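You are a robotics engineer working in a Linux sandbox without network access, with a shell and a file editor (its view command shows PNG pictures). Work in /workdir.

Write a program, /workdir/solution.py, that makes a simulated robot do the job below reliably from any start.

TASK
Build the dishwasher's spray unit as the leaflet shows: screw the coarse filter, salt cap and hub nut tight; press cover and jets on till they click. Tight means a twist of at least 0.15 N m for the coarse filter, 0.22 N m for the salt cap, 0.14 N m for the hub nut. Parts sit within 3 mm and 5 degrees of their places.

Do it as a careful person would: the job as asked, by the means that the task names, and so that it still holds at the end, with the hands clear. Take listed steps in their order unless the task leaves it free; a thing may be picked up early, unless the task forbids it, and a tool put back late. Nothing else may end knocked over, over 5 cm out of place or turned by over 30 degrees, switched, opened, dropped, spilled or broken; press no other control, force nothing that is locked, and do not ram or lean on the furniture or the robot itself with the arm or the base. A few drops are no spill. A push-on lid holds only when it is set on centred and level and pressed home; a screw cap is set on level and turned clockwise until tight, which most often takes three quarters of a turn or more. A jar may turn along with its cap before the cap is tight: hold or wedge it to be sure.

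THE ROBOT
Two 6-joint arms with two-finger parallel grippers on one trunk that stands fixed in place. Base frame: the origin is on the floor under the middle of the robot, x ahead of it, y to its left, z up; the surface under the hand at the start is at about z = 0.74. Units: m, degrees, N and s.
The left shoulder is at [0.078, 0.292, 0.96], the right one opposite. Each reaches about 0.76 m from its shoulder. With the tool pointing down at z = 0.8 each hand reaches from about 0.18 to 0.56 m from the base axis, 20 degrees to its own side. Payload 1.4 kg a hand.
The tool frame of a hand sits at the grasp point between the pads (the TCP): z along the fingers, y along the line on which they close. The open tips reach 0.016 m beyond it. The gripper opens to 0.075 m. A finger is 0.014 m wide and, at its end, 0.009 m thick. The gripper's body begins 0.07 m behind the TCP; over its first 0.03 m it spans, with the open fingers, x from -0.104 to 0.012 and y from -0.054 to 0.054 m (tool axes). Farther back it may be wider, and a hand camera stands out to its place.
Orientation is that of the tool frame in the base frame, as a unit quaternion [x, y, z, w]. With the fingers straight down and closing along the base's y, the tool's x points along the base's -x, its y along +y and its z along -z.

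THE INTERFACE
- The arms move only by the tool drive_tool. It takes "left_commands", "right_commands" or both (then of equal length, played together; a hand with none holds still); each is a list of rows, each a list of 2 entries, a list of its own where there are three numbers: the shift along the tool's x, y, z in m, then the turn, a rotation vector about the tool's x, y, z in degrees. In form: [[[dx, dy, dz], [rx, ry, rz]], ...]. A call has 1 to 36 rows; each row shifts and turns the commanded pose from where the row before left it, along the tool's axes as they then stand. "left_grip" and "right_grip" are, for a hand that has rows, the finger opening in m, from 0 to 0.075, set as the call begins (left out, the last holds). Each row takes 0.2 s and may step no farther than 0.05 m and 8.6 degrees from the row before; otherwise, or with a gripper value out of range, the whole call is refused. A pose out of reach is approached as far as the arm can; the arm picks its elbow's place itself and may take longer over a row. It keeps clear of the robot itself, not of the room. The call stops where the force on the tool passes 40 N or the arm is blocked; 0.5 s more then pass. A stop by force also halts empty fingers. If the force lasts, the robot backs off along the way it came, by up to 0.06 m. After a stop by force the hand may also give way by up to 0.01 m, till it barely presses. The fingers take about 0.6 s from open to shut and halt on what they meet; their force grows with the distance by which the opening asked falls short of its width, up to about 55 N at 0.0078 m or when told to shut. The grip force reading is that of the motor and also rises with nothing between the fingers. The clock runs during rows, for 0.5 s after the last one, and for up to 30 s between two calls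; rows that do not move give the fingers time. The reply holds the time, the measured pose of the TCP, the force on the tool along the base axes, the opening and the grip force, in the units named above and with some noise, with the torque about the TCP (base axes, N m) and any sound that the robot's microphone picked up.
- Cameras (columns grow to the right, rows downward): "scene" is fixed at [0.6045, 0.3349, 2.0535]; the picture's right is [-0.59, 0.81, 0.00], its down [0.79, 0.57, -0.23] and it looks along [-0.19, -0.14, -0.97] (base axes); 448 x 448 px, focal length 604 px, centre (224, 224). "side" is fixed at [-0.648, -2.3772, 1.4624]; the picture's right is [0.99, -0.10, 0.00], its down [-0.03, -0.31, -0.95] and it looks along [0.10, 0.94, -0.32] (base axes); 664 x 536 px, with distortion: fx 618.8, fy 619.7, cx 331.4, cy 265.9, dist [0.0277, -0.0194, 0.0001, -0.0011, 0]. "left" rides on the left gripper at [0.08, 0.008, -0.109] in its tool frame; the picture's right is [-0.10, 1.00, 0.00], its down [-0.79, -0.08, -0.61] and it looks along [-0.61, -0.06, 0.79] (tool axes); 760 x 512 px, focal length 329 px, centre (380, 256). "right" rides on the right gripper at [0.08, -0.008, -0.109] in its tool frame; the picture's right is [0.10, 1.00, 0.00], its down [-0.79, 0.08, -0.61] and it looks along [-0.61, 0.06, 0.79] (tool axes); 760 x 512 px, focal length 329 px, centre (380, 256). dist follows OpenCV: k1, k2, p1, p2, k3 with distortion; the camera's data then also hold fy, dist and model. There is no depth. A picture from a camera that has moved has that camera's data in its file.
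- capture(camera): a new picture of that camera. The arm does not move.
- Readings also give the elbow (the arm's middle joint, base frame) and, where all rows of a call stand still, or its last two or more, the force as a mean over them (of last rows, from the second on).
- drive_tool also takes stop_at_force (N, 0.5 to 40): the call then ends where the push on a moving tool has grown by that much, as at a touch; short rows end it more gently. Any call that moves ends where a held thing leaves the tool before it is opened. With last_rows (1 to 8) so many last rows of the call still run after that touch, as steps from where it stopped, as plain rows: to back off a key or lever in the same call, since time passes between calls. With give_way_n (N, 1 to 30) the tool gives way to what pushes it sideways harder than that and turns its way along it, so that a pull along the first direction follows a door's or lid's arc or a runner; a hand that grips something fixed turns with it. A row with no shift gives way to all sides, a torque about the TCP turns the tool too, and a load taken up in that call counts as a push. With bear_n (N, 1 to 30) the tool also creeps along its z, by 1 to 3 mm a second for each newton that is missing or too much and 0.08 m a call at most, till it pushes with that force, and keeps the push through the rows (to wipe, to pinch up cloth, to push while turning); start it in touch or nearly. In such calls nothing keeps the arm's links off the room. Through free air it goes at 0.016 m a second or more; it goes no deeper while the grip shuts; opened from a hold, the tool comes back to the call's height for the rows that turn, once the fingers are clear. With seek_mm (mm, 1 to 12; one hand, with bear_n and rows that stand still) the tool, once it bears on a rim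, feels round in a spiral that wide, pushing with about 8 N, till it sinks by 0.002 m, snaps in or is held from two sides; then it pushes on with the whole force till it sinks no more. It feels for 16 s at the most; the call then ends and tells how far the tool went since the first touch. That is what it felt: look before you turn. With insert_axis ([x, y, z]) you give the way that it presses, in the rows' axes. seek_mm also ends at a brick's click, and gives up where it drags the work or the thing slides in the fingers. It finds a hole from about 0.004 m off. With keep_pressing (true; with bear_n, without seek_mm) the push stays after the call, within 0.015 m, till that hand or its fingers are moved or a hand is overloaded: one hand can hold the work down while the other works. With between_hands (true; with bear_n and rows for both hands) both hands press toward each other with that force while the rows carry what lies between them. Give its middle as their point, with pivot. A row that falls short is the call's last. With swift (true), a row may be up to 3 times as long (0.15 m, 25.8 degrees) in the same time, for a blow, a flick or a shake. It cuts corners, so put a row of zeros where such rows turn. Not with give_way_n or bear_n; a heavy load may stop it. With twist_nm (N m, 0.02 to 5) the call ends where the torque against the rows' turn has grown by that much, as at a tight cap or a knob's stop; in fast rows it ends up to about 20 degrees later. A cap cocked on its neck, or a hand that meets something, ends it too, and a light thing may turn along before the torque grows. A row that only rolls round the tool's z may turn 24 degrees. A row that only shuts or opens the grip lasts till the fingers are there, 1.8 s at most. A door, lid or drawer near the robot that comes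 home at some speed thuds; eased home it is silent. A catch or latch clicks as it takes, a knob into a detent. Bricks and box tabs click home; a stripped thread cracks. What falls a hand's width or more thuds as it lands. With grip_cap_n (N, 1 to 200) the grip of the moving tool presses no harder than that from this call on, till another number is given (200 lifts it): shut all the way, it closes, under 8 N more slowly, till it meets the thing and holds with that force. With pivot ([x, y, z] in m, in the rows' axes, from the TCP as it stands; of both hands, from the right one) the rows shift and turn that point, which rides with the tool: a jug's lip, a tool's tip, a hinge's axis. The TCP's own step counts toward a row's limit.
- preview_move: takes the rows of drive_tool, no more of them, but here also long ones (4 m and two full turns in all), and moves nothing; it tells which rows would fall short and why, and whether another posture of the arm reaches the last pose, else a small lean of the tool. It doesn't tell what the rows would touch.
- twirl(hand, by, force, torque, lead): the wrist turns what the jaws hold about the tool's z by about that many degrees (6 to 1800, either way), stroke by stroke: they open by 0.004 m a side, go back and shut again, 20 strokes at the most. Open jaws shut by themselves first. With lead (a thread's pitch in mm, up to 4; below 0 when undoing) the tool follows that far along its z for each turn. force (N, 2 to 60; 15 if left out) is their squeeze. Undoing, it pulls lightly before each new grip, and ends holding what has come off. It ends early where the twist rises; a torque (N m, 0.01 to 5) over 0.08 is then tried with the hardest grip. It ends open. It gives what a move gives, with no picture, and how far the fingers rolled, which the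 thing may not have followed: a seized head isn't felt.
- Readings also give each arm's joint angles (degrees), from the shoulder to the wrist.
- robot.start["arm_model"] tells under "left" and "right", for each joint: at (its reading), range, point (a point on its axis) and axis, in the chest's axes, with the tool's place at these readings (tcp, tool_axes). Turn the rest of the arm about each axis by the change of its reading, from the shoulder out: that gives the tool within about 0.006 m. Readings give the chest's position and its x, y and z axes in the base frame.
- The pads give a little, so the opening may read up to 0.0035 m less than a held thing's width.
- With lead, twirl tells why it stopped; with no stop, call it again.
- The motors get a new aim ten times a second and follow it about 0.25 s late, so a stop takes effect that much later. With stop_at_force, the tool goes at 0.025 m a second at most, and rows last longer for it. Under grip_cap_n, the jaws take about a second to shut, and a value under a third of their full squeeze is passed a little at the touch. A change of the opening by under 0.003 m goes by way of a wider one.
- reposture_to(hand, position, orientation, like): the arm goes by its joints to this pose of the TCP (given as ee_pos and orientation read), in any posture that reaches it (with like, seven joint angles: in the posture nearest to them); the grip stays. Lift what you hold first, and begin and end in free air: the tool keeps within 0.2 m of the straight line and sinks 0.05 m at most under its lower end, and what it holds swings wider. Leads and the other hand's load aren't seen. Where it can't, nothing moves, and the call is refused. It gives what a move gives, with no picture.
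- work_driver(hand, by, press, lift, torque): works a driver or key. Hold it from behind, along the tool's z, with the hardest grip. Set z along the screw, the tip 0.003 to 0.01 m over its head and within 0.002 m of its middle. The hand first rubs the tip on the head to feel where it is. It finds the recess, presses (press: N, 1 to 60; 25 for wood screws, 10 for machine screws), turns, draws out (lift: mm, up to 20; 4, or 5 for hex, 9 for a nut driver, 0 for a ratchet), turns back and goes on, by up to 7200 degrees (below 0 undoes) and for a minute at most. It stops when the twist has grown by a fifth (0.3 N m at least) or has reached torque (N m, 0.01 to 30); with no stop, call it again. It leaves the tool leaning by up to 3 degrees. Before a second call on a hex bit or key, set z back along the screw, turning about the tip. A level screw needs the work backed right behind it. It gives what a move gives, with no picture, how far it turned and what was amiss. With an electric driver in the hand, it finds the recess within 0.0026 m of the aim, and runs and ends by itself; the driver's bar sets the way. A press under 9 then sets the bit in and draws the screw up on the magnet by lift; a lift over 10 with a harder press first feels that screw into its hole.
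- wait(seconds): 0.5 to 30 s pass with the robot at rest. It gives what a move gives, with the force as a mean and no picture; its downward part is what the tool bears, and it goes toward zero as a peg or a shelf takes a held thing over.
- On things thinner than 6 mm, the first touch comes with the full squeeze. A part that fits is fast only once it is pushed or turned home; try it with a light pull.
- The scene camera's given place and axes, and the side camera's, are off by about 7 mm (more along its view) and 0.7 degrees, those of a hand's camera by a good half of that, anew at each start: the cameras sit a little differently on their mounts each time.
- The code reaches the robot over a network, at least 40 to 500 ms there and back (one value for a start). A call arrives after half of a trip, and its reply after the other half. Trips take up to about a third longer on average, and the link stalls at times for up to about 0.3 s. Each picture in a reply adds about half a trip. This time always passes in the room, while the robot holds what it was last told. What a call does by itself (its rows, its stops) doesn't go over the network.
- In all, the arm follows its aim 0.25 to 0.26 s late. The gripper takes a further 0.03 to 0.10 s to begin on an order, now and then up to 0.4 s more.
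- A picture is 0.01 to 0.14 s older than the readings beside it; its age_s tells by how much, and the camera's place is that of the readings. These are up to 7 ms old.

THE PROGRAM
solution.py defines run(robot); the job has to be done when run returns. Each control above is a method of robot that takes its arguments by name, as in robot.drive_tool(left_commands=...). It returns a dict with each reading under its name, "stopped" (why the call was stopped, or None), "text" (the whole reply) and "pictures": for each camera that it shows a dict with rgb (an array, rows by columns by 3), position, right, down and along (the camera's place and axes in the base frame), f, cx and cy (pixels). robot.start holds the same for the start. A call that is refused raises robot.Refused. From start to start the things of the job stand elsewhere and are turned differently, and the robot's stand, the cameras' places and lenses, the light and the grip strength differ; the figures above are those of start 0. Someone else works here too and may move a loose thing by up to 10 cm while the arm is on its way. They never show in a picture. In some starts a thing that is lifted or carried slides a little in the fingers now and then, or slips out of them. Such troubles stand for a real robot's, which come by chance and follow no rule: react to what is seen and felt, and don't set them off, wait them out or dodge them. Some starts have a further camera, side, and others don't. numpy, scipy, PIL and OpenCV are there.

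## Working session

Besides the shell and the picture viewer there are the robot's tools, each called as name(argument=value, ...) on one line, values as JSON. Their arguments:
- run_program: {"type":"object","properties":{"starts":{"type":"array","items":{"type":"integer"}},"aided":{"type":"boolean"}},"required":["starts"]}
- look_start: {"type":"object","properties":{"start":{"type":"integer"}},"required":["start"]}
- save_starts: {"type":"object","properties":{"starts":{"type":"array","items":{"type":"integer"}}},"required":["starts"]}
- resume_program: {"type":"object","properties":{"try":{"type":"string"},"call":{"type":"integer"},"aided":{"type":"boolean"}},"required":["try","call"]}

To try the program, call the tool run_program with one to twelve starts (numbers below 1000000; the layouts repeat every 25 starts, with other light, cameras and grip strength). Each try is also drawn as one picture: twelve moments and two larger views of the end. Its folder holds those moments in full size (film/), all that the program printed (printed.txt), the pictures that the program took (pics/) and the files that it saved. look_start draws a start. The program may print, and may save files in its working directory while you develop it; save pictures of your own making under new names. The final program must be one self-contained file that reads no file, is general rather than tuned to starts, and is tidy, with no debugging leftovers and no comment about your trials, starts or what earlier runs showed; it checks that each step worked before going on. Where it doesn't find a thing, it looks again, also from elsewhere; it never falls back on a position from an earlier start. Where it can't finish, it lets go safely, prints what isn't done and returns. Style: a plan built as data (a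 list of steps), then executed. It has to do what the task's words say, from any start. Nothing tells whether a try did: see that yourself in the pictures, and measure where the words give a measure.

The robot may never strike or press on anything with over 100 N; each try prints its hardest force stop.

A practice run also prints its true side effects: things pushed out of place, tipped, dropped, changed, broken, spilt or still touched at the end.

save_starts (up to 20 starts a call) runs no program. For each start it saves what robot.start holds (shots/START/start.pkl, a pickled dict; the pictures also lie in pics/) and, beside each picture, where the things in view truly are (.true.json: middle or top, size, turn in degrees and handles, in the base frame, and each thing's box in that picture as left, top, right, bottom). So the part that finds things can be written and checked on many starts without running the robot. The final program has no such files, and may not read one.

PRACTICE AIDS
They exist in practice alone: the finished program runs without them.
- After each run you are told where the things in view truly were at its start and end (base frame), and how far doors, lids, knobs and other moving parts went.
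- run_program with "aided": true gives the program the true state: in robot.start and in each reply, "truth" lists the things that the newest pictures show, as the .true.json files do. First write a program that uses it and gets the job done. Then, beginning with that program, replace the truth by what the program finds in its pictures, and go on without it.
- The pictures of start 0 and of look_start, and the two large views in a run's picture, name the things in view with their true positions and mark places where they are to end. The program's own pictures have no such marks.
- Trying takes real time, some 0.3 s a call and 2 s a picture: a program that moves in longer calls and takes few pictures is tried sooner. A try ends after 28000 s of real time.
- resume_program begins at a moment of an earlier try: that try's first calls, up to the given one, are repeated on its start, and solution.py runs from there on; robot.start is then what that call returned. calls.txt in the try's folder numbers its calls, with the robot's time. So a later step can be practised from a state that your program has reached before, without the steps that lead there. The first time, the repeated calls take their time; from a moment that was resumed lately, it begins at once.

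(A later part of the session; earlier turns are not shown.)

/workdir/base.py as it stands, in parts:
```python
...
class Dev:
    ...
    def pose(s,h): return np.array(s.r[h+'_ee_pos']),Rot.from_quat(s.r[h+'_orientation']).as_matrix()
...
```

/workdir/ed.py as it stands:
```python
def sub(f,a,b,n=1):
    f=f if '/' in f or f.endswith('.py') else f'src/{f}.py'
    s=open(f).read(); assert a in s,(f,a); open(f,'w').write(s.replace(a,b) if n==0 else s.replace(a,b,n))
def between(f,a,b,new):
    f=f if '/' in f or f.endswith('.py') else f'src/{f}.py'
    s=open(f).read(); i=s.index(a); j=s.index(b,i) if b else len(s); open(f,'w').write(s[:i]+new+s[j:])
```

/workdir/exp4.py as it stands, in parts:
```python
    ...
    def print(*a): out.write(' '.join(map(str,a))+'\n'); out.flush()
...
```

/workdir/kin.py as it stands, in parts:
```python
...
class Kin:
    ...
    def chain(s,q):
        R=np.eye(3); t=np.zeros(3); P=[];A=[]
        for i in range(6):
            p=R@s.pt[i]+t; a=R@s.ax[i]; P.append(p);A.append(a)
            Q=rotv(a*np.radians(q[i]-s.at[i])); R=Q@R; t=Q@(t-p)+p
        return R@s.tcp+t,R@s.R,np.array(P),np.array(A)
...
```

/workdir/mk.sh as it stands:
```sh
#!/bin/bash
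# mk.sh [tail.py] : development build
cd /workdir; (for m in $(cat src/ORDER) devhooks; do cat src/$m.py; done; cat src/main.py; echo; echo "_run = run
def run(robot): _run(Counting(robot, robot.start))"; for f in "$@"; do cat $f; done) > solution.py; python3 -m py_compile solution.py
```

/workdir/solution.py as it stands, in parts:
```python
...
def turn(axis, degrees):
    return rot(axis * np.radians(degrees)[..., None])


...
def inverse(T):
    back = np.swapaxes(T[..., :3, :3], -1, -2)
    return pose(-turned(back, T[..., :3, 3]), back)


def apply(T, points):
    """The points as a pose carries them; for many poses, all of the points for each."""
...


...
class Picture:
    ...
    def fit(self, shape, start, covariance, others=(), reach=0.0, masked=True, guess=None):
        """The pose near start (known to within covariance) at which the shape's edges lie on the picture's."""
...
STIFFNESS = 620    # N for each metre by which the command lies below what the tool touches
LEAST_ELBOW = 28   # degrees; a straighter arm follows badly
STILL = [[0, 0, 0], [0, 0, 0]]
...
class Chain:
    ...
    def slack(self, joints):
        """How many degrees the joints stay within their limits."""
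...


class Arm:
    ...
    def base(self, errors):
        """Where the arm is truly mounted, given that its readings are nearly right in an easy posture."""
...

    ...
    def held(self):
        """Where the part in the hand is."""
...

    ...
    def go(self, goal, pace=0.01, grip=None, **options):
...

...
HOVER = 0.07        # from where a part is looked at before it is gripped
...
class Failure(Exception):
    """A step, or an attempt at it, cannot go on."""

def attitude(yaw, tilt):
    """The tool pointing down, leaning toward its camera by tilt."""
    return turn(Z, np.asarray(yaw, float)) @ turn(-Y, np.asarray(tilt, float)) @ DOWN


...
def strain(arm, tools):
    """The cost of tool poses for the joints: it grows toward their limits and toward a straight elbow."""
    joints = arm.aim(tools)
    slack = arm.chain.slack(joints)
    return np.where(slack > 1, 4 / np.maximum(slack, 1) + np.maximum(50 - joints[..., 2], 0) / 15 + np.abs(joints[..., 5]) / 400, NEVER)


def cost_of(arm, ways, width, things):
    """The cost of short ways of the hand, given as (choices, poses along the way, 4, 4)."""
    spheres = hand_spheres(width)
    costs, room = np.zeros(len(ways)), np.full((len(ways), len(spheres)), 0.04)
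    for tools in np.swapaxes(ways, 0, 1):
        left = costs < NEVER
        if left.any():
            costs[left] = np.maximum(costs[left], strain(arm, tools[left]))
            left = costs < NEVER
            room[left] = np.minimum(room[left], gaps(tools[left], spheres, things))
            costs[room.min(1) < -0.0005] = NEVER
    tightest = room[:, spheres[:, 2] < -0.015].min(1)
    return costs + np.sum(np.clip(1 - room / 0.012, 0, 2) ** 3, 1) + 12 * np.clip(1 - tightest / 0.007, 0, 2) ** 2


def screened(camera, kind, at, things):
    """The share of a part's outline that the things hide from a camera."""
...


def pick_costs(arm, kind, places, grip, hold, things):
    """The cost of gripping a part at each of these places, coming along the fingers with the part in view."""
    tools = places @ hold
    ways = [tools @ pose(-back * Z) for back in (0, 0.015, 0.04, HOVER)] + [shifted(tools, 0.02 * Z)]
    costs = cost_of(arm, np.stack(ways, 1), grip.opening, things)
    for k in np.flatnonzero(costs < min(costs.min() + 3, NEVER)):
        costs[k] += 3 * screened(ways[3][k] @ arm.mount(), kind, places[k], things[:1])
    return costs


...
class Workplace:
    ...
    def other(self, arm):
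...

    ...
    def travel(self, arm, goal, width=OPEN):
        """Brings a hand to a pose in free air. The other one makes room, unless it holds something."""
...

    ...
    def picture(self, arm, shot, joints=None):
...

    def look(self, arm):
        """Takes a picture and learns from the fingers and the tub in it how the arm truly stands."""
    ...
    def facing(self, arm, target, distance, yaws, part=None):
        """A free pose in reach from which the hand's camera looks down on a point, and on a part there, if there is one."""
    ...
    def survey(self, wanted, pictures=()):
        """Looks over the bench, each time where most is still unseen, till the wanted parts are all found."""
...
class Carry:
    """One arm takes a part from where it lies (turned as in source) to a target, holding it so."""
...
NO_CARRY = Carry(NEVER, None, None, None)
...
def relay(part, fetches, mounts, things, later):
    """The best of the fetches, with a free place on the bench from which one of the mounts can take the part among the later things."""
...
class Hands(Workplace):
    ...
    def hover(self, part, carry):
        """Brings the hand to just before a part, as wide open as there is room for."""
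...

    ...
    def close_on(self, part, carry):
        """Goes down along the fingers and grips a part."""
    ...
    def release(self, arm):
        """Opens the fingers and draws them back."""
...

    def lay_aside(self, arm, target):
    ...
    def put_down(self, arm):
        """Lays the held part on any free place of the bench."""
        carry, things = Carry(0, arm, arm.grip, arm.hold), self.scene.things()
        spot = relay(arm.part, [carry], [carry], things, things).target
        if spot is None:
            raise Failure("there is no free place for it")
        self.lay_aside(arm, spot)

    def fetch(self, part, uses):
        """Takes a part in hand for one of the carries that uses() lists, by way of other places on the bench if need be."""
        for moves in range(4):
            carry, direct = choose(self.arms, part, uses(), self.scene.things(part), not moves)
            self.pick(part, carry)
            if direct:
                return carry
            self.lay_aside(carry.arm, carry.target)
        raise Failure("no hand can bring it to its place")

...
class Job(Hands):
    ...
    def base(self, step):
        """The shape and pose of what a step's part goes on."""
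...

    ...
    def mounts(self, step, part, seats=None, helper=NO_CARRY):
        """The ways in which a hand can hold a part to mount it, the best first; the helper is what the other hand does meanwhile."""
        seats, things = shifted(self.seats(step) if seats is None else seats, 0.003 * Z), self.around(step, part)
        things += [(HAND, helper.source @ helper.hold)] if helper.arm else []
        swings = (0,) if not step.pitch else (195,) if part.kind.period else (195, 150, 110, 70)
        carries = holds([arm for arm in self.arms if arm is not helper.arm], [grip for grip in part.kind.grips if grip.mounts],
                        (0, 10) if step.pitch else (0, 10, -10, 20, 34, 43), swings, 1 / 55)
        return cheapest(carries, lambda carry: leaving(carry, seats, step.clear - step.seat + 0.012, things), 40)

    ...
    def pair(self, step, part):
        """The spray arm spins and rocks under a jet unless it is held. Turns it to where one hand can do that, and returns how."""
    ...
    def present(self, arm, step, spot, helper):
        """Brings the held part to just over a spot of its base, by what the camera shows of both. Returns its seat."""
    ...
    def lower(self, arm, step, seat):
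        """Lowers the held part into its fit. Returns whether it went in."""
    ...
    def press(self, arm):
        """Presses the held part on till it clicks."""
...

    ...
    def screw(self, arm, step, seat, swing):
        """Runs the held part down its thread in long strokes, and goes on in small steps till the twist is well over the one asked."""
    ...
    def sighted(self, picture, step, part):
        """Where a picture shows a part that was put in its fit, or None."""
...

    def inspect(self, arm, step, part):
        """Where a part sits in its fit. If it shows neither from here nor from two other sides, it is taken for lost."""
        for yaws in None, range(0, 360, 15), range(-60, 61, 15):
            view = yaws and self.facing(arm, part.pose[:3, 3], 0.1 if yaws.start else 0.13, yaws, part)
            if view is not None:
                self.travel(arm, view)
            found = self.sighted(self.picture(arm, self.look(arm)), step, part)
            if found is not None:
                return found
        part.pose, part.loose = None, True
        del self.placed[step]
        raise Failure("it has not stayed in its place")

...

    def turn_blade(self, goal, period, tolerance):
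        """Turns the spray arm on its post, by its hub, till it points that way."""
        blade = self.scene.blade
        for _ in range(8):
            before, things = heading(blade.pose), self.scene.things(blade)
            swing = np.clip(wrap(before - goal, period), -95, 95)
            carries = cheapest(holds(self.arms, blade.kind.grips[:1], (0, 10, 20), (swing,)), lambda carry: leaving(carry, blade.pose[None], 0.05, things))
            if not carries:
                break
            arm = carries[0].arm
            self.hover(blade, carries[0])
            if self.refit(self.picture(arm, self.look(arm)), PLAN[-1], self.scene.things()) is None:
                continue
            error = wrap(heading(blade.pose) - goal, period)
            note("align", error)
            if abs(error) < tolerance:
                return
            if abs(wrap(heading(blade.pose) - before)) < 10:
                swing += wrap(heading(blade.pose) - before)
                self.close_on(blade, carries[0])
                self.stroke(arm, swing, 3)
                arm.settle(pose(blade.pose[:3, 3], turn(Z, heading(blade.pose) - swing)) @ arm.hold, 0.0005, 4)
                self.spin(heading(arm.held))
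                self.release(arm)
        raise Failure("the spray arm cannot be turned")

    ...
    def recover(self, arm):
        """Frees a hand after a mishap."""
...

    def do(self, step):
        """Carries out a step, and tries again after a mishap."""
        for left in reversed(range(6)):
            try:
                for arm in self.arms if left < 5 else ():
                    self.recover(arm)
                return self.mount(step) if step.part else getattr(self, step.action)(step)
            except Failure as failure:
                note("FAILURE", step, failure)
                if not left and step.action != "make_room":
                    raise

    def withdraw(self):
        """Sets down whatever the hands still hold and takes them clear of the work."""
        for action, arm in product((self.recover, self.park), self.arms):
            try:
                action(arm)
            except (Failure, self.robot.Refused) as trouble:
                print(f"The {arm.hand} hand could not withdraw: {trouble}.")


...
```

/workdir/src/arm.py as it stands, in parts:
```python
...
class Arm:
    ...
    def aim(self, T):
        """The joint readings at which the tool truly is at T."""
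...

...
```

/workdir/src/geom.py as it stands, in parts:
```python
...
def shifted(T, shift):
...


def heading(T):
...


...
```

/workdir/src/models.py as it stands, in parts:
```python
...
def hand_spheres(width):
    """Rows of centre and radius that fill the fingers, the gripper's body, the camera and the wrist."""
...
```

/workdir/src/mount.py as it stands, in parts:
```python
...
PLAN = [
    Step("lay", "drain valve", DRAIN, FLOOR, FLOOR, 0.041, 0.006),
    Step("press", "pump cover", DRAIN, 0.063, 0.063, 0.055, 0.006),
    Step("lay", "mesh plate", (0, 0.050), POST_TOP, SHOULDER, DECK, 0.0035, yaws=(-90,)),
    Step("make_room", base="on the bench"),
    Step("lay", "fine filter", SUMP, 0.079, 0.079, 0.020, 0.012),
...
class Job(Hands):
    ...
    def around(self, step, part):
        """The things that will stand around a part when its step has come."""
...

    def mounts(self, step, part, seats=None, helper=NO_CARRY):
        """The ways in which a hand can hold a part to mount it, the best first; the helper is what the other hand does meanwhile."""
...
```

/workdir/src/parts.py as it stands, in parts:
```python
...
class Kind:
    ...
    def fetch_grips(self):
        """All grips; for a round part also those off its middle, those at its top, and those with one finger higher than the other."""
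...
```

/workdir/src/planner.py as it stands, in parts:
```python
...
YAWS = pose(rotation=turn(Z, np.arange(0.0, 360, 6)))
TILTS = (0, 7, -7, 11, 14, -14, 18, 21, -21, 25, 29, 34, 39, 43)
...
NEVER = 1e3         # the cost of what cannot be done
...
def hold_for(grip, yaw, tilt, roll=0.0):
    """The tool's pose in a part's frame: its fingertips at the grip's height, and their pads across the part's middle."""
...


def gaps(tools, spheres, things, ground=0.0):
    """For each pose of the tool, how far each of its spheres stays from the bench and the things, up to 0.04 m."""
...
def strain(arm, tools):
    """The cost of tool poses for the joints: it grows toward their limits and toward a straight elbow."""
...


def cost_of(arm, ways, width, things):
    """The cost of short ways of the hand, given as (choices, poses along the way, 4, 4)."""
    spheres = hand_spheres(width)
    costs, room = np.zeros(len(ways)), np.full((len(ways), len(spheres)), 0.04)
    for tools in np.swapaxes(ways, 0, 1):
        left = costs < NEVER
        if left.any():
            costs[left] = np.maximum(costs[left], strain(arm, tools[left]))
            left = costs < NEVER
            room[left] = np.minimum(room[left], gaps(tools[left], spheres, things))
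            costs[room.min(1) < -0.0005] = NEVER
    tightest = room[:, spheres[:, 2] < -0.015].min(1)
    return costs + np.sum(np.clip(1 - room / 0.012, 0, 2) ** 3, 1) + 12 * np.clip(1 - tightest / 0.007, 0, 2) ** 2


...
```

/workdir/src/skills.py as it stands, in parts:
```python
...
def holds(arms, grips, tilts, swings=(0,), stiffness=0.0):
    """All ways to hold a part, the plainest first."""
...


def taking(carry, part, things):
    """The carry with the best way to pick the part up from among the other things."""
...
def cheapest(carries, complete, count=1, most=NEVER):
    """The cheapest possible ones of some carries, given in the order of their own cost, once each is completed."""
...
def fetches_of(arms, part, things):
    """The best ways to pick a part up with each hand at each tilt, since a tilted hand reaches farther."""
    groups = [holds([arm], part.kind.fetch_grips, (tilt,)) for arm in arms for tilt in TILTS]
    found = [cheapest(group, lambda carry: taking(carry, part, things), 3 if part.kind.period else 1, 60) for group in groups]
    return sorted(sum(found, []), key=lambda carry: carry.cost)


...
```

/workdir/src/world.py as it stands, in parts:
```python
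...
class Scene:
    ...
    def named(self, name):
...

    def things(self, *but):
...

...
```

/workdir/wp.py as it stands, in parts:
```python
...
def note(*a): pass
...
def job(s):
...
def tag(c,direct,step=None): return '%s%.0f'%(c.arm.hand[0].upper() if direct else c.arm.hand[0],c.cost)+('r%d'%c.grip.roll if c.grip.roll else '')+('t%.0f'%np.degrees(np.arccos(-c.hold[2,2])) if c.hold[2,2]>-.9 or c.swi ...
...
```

View /workdir/tmp/a.png

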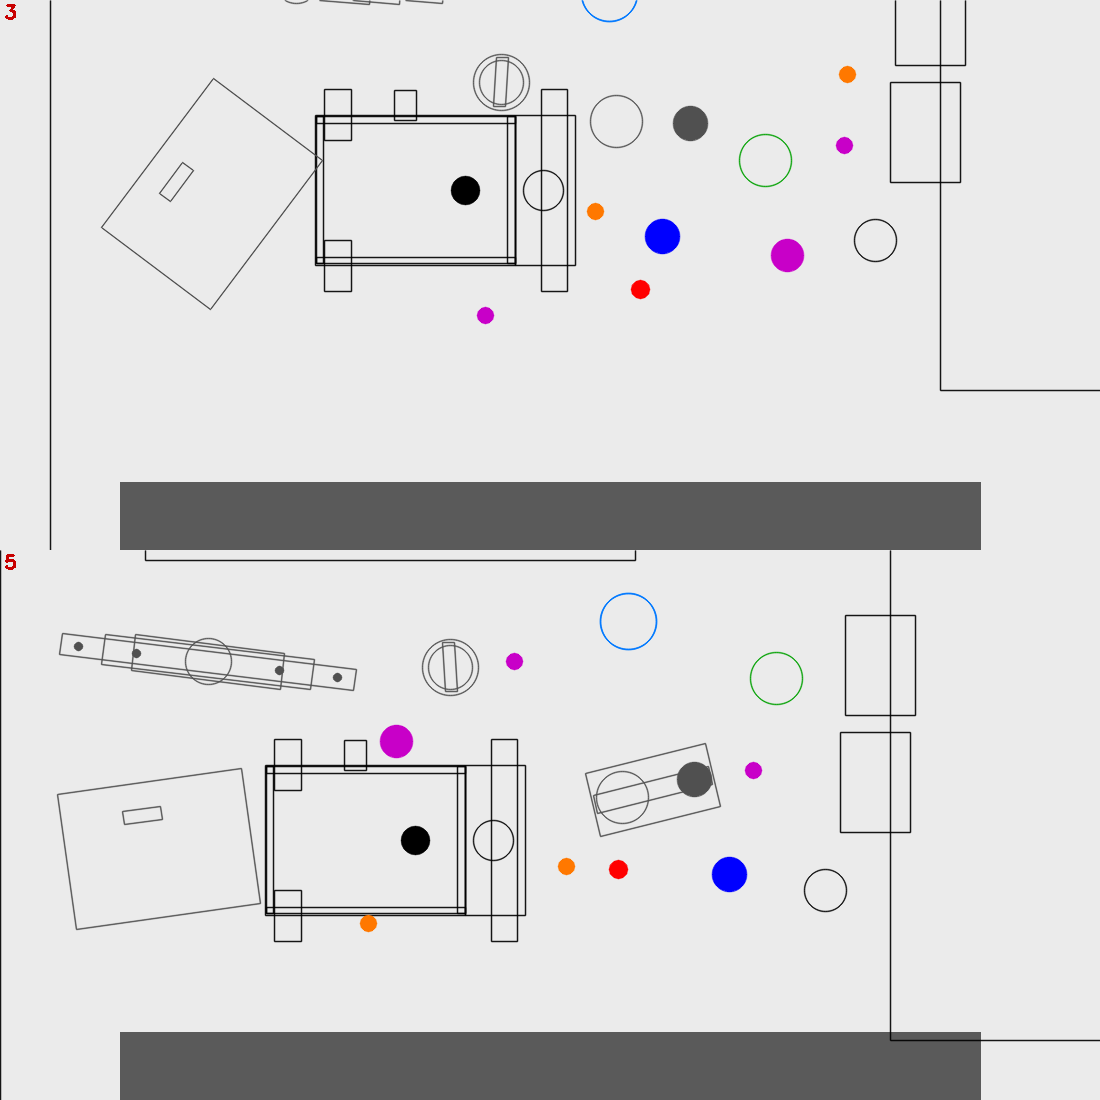

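```bash
cd /workdir; cat > an47.py <<'EOF'
from wp import *
w=job(3); step=PLAN[7]; part=w.scene.named(step.part)[0]
for s in PLAN[:7]:
    if s.part:
        p=w.scene.named(s.part)[0]; p.pose,p.loose,w.placed[s]=w.seats(s)[0],False,p
m=w.mounts(step,part); print([tag(c,True) for c in m])
seats=shifted(w.seats(step),.003*Z); things=w.around(step,part)
for arm in w.arms:
  for tilt in 0,10,20:
    h=hold_for(part.kind.grips[0],0,tilt); T=seats@h
    print(arm.hand,tilt,'reach',''.join('x' if c>=NEVER else '.' for c in strain(arm,T)),'gap',np.round(gaps(T,hand_spheres(part.kind.grips[0].opening),things).min(1)*1000).astype(int))
w=job(5); part=min(w.scene.named('orange jet'),key=lambda p:abs(p.pose[1,3]-.047))
print(part.pose[:3,3])
for g in part.kind.fetch_grips: 
    f=cheapest(holds(w.arms,[g],TILTS),lambda c:taking(c,part,w.scene.things(part)))
    print(g,[ (tag(c,True),round(heading(c.source@c.hold))) for c in f])
EOF
SEED=1 python3 an47.py; grep -A8 "===== orange jet" runs/033_start5/notes.txt | head -30 | cut -c1-250; cat runs/033_start5/printed.txt
```

```text
[]
left 0 reach xxxxxxxx......xxxxxxxxxxxxxxxxxxxx.......xxxxxxxxxxxxxxxxxxx gap [ 9  9  9  9  9  7  4 -2 -8 -8 -8 -2  5 11 11 11 11 11  5 -2 -8 -8 -8 -2  4  7  9  9  9  9  9  9  9  9  9  9  9  9  9 10 11 11 11 11 11 11 11 11 11 11 11 10  9  9  9  9  9  9  9  9]
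left 10 reach ..............xxxxxxxxxxxxxxxxxxxxx......................... gap [10 10 10 10 10 10  8  4  3  3  5  9 11 11 11 11 11 11 11  9  5  3  3  4  8 10 10 10 10 10 10 10 10 10 10 10 10 10 10 11 11 11 11 11 11 11 11 11 11 11 11 11 10 10 10 10 10 10 10 10]
left 20 reach ..........xxxxxxxxxxxxxxxxxxxxxxxxxxxxx..................... gap [10 10 10 10 10 10 10 11 11 11 11 11 11 11 11 11 11 11 11 11 11 11 11 11 10 10 10 10 10 10 10 10 10 10 10 10 10 10 10 11 11 11 11 11 11 11 11 11 11 11 11 11 10 10 10 10 10 10 10 10]
right 0 reach xxxxxxxxxxxxxxxxxxxxx......xxxxxxxxxxxxxxxxxxxx......xxxxxxx gap [ 9  9  9  9  9  7  4 -2 -8 -8 -8 -2  5 11 11 11 11 11  5 -2 -8 -8 -8 -2  4  7  9  9  9  9  9  9  9  9  9  9  9  9  9 10 11 11 11 11 11 11 11 11 11 11 11 10  9  9  9  9  9  9  9  9]
right 10 reach ..........................xxxxxxxxxxxxxxxxxxxxx............. gap [10 10 10 10 10 10  8  4  3  3  5  9 11 11 11 11 11 11 11  9  5  3  3  4  8 10 10 10 10 10 10 10 10 10 10 10 10 10 10 11 11 11 11 11 11 11 11 11 11 11 11 11 10 10 10 10 10 10 10 10]
right 20 reach .......................xxxxxxxxxxxxxxxxxxxxxxxxxxxx......... gap [10 10 10 10 10 10 10 11 11 11 11 11 11 11 11 11 11 11 11 11 11 11 11 11 10 10 10 10 10 10 10 10 10 10 10 10 10 10 10 11 11 11 11 11 11 11 11 11 11 11 11 11 10 10 10 10 10 10 10 10]
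[-0.08  0.05  0.  ]
Grip(width=0.016, height=0.004, yaws=(), xy=(0, 0), mounts=True, risk=0, roll=0) []
Grip(width=0.016, height=0.004, yaws=(), xy=(0.003, 0), mounts=True, risk=3, roll=0) []
Grip(width=0.016, height=0.004, yaws=(), xy=(-0.003, 0), mounts=True, risk=5, roll=0) []
Grip(width=0.016, height=0.004, yaws=(), xy=(np.float64(-0.006599999998847955), 0), mounts=True, risk=14, roll=0) []
Grip(width=0.016, height=0.009000000000000001, yaws=(), xy=(0, 0), mounts=True, risk=5, roll=0) []
Grip(width=0.016, height=0.009000000000000001, yaws=(), xy=(0.003, 0), mounts=True, risk=8, roll=0) []
Grip(width=0.016, height=0.009000000000000001, yaws=(), xy=(-0.003, 0), mounts=True, risk=10, roll=0) []
Grip(width=0.016, height=0.009000000000000001, yaws=(), xy=(np.float64(-0.006599999998847955), 0), mounts=True, risk=19, roll=0) []
Grip(width=0.016, height=0.004, yaws=(), xy=(0, 0), mounts=True, risk=6.5, roll=7) []
Grip(width=0.016, height=0.004, yaws=(), xy=(0, 0), mounts=True, risk=6.5, roll=-7) []
Grip(width=0.016, height=0.005011695199089072, yaws=(), xy=(0, 0), mounts=True, risk=10.5, roll=15) []
Grip(width=0.016, height=0.005011695199089072, yaws=(), xy=(0, 0), mounts=True, risk=10.5, roll=-15) []
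Grip(width=0.016, height=0.0070563324915837436, yaws=(), xy=(0, 0), mounts=True, risk=14.5, roll=23) []
Grip(width=0.016, height=0.0070563324915837436, yaws=(), xy=(0, 0), mounts=True, risk=14.5, roll=-23) []
[234 535s] ===== orange jet 31.8 right Grip(width=0.016, height=0.004, yaws=(), xy=(0.003, 0), mounts=True, roll=0) tilt 0 0 [-83.3  48.1   0.   -0.    0.  180. ] [ -91. -260.    0.]
[241 567s] look right tub 0.71 99 [-0.6  0.7 -1.  -0.   0.2  0.3]
[241 567s] located orange jet [-0.5 -0.5 -0.  -0.  -0.  -0. ]
[247 582s] down None [-0.3 -0.1 -0.7  0.2  0.  -0.2]
[248 584s] shut 0.0144 31.8 [ 1.8 -1.  -1.5  0.1  0.  -0.3]
[249 586s] lifted 0.0144 [0. 0. 0.] ['stops so far: 3, the hardest at 43 N']
[254 605s] look right tub 0.00 0 [0. 0. 0. 0. 0. 0.]
[254 605s] in hand 1.00 31 / 1.00 31 [ 2.3 -0.1  0.9  0.  -0.5 -0. ] [ 1.2 -0.   2.4  0.1 -1.3  0. ]
[256 609s] aside ['stops so far: 3, the hardest at 43 N', "stopped in row 6 (right hand): the force on the tool changed by as much as was asked; the commanded pose now lies on the row's line, as far along as t"] [-1.6 -1.5 -0.5 -0.4  0.2  0.3]
Gave up at 'lay salt seal': it does not sit home.
Not done: lay salt seal, screw salt cap, lay bearing washer, lay spray arm, screw hub nut, press orange jet, press orange jet, press white jet, press white jet, align spray arm
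```

```bash
cd /workdir; cat > an47.py <<'EOF'
from wp import *
w=job(5); part=min(w.scene.named('orange jet'),key=lambda p:abs(p.pose[1,3]-.047))
print(w.arms[0].chain.limits.T)
things=w.scene.things(part)
for arm in w.arms:
 for g in part.kind.fetch_grips[1],part.kind.fetch_grips[5]:
  for tilt in 0,-7,7:
    h=hold_for(g,0,tilt); T=pose(part.pose[:3,3])@YAWS@h
    G=np.array([gaps(T@pose(-b*Z),hand_spheres(g.opening),things).min(1) for b in (0,.015,.04,.07)]).min(0)
    for k in np.flatnonzero(G>-.003): print(arm.hand,g.height,tilt,k*6,'gap %.1f'%(G[k]*1000),np.round(arm.aim(T[k])),np.round(arm.aim(T[k]@pose(-.07*Z))))
EOF
SEED=1 python3 an47.py
```

```text
[[-148.  -88.   28.  -88.    2. -118.]
 [ 173.  118.  175.   88.  178.  118.]]
left 0.004 0 180 gap -0.5 [  34.   13.  151.   17.   88. -148.] [  33.   -3.  144.   39.   88. -148.]
left 0.009000000000000001 0 180 gap -0.5 [  34.   12.  150.   19.   88. -148.] [  33.   -4.  144.   41.   88. -148.]
left 0.009000000000000001 7 180 gap -2.3 [  30.   15.  144.   28.   84. -151.] [  29.    3.  136.   48.   85. -152.]
right 0.004 0 180 gap -0.5 [  70.   78.   28.   75.   93. -110.] [  70.   71.   13.   83.   93. -110.]
right 0.009000000000000001 0 180 gap -0.5 [  70.   78.   27.   76.   93. -110.] [  70.   70.   13.   84.   93. -110.]
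right 0.009000000000000001 7 180 gap -2.3 [  68.   77.   13.   79.   87. -113.] [  67.   70.   13.   86.   87. -113.]
```

```bash
cd /workdir; cat > tmp/e.py <<'EOF'
from ed import *
sub('mount','(0, 10) if step.pitch else (0, 10, -10, 20, 34, 43)','(0, 10, 20) if step.pitch else (0, 10, -10, 20, 34, 43)')
sub('arm','LEAST_ELBOW = 28','LEAST_ELBOW = 25')
sub('planner','''    slack = arm.chain.slack(joints)
    return np.where(slack > 1, 4 / np.maximum(slack, 1) + np.maximum(50 - joints[..., 2], 0) / 15 + np.abs(joints[..., 5]) / 400, NEVER)''',
'''    slack, elbow = arm.chain.slack(joints), joints[..., 2]
    straight = np.maximum(50 - elbow, 0) / 15 + 1.5 * np.maximum(31 - elbow, 0)
    return np.where(slack > 1, 4 / np.maximum(slack, 1) + straight + np.abs(joints[..., 5]) / 400, NEVER)''')
between('planner','def cost_of(arm, ways, width, things):','            left = costs < NEVER\n            room','''def cost_of(arm, ways, width, things, firm=99):
    """The cost of short ways of the hand, given as (choices, poses along the way, 4, 4). So many first poses must be in reach."""
    spheres = hand_spheres(width)
    costs, room = np.zeros(len(ways)), np.full((len(ways), len(spheres)), 0.04)
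    for k, tools in enumerate(np.swapaxes(ways, 0, 1)):
        left = costs < NEVER
        if left.any():
            costs[left] = np.maximum(costs[left], np.minimum(strain(arm, tools[left]), NEVER if k < firm else 25))
''')
sub('planner','''    ways = [tools @ pose(-back * Z) for back in (0, 0.015, 0.04, HOVER)] + [shifted(tools, 0.02 * Z)]
    costs = cost_of(arm, np.stack(ways, 1), grip.opening, things)''','''    ways = [tools, shifted(tools, 0.02 * Z)] + [tools @ pose(-back * Z) for back in (0.015, 0.04, HOVER)]
    costs = cost_of(arm, np.stack(ways, 1), grip.opening, things, 3)''')
sub('planner','screened(ways[3][k]','screened(ways[-1][k]')
between('skills','        carry, things = Carry(0, arm, arm.grip, arm.hold), self.scene.things()','    def fetch(self','''        things = self.scene.things()
        for drop in 0, 0.003, 0.008:
            carry = Carry(0, arm, arm.grip, shifted(arm.hold, drop * Z))
            spot = relay(arm.part, [carry], [carry], things, things).target
            if spot is not None:
                return self.lay_aside(arm, spot)
        raise Failure("there is no free place for it")

''')
between('mount','    def inspect(self, arm, step, part):','    def turn_blade(','''    def inspect(self, step):
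        """Whether a step's part sits home, and where it is. If it shows from none of three sides, it is taken for lost."""
        arm, part, last = self.busy, self.placed[step], None
        for yaws in None, range(0, 360, 15), range(-60, 61, 15):
            view = yaws and self.facing(arm, part.pose[:3, 3], 0.1 if yaws.start else 0.13, yaws, part)
            if view is not None:
                self.travel(arm, view)
            found = self.sighted(self.picture(arm, self.look(arm)), step, part)
            if found is not None and found[2, 3] < part.pose[2, 3] + 0.004:
                return True, found
            last = last if found is None else found
        if last is None:
            part.pose, part.loose = None, True
            del self.placed[step]
            raise Failure("it has not stayed in its place")
        return False, last

    def take(self, step):
        """Fetches a part for a step. Returns the carry, and the hand that is to help, if any."""
        parts = [part for part in self.scene.named(step.part) if part.loose]
        self.survey(parts)
        parts = [part for part in parts if part.pose is not None]
        if not parts:
            raise Missing("it is nowhere to be seen")
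        part = min(parts, key=lambda part: np.linalg.norm(part.pose[:3, 3] - self.seats(step)[0, :3, 3]))
        helper = NO_CARRY if step.base == "tub" else self.pair(step, part)
        return self.fetch(part, lambda: self.mounts(step, part, helper=helper)), helper.arm

    def retake(self, step, found):
        """Grips a part again that was found partly in its fit. Returns the carry."""
        part = self.placed[step]
        seat, xy = part.pose, (part.pose if step.pitch else found)[:2, 3]
        carries = self.mounts(step, part, pose(seat[None, :3, 3], turn(Z, heading(found))) if part.kind.period else None)
        if not carries:
            raise Failure("no hand can take it again")
        part.pose = pose((*xy, found[2, 3]), carries[0].target[:3, :3])
        try:
            self.hover(part, carries[0])
            self.close_on(part, carries[0])
        finally:
            part.pose = seat
        return carries[0]

    def insert(self, step, carry, helper=None):
        """Lowers the held part into its fit, and presses it home if it is to click. Returns its seat."""
        arm, spot = carry.arm, inverse(self.base(step)[1]) @ shifted(carry.target, -0.003 * Z)
        for _ in range(4):
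            depth = self.base(step)[1][2, 3] + step.clear - arm.held[2, 3]
            if depth > -0.01 and np.linalg.norm((self.base(step)[1] @ spot - arm.held)[:2, 3]) < 0.015:
                arm.go(shifted(arm.tool, (depth + 0.016) * Z), 0.005)
            seat = self.present(arm, step, spot, helper)
            arm.sounds.clear()
            if self.lower(arm, step, seat) and (step.action != "press" or self.press(arm)):
                self.placed[step], arm.part.pose = arm.part, pose(apply(self.base(step)[1], (*step.xy, step.seat)), turn(Z, heading(seat)))
                return seat
        raise Failure("it does not go home")

    def mount(self, step):
        """Puts a step's part in its place, or goes on with one that is partly there."""
        if step not in self.placed:
            carry, helper = self.take(step)
            seat = self.insert(step, carry, helper)
        else:
            home, found = self.inspect(step)
            if home and not step.pitch:
                return
            carry, seat = self.retake(step, found), self.placed[step].pose
            if not step.pitch:
                self.placed.pop(step).pose = None
                self.insert(step, carry)
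        try:
            if step.pitch:
                self.screw(carry.arm, step, seat, carry.swing)
        finally:
            if step.pitch:
                self.placed[step].pose[:3, :3] = turn(Z, heading(carry.arm.held))
            for arm in carry.arm, self.other(carry.arm):
                if arm.part:
                    self.release(arm)
        self.busy = carry.arm
        if not self.inspect(step)[0]:
            raise Failure("it does not sit home")

''')
sub('planner','''def attitude(yaw, tilt):''','''class Missing(Failure):
    """A search of the whole bench has not shown a part."""


def attitude(yaw, tilt):''')
between('mount','    def do(self, step):','    def withdraw(self):','''    def do(self, step):
        """Carries out a step, and tries again after a mishap."""
        patience = 7
        while patience > 0:
            try:
                for arm in self.arms if patience < 7 else ():
                    self.recover(arm)
                return self.mount(step) if step.part else getattr(self, step.action)(step)
            except Failure as failure:
                note("FAILURE", step, failure)
                patience -= 3 if isinstance(failure, Missing) else 1
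                if patience <= 0 and step.action != "make_room":
                    raise

''')
EOF
PYTHONPATH=. python3 tmp/e.py; ./mk.sh; (SEED=1 python3 wp.py 5 & SEED=1 python3 wp.py 3 ; wait); python3 -m pyflakes solution.py 2>&1 | head
```

```text
3 37s >pump:r11 [ >orange:r8 ] >fine:r13t43 >fine:l12t39 >coarse:l20h salt:R12t20s150 >bearing:r15 >spray:l18t39P >hub:r9 hub:L6t10 >orange:r7 >white:r8
5 40s >pump:l21r-15 [ ] >fine:r10t29 coarse:L7t10 salt:R6t10s150 bearing:L10 >hub:r7 FAIL orange jet[-83.  47.] >orange:l9 >white:l10 >white:r7
python3.13: No module named pyflakes
```

```bash
cd /workdir; cat > tmp/e.py <<'EOF'
from ed import *
sub('planner','costs[room.min(1) < -0.0005] = NEVER','costs[room.min(1) < -0.002] = NEVER')
sub('planner','''    return costs + np.sum(np.clip(1 - room / 0.012, 0, 2) ** 3, 1) + 12 * np.clip(1 - tightest / 0.007, 0, 2) ** 2''',
'''    costs += 15 * (room.min(1) < -0.0005) + 12 * np.clip(1 - tightest / 0.007, 0, 2) ** 2
    return costs + np.sum(np.clip(1 - room / 0.012, 0, 2) ** 3, 1)''')
sub('skills','3 if part.kind.period else 1, 60)','3 if part.kind.period else 1, 90)')
EOF
PYTHONPATH=. python3 tmp/e.py; ./mk.sh; (SEED=1 python3 wp.py 5 4 & SEED=2 python3 wp.py 5 10 ; wait)
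```

```text
5 39s >pump:l22r-15 [ >orange:r41 ] >fine:r11 coarse:L11t20 salt:R6t10s150 >hub:r7 >white:l10 >white:r7
5 44s >pump:l21r-15 [ >orange:r81a3 ] >fine:r12t29 coarse:L7t10 salt:R6t10s150 bearing:L10 hub:L11t20 >white:l10 >white:r7
10 36s >pump:r18h [ >fine:l15 RAKE [-127.   39.] [[-112.0, 39.0], [-111.0, 39.0], [-111.0, 204.0], [-68.0, 229.0]]  ] >coarse:r9 salt:R6s70 hub:R7t10 orange:R12 >white:r8
4 50s >mesh:l19 mesh:L15 [ >fine:r8 >fine:l3 RAKE [-97.  55.] [[-111.0, 56.0], [-111.0, 56.0], [-111.0, 191.0], [-68.0, 216.0]]  >fine:l2 RAKE [-106.  -15.] [[-111.0, -15.0], [-111.0, -15.0], [-111.0, -120.0], [-86.0, -163.0]]  ] coarse:L6t10 salt:R6t10s150 >white:r11 >white:r12
```

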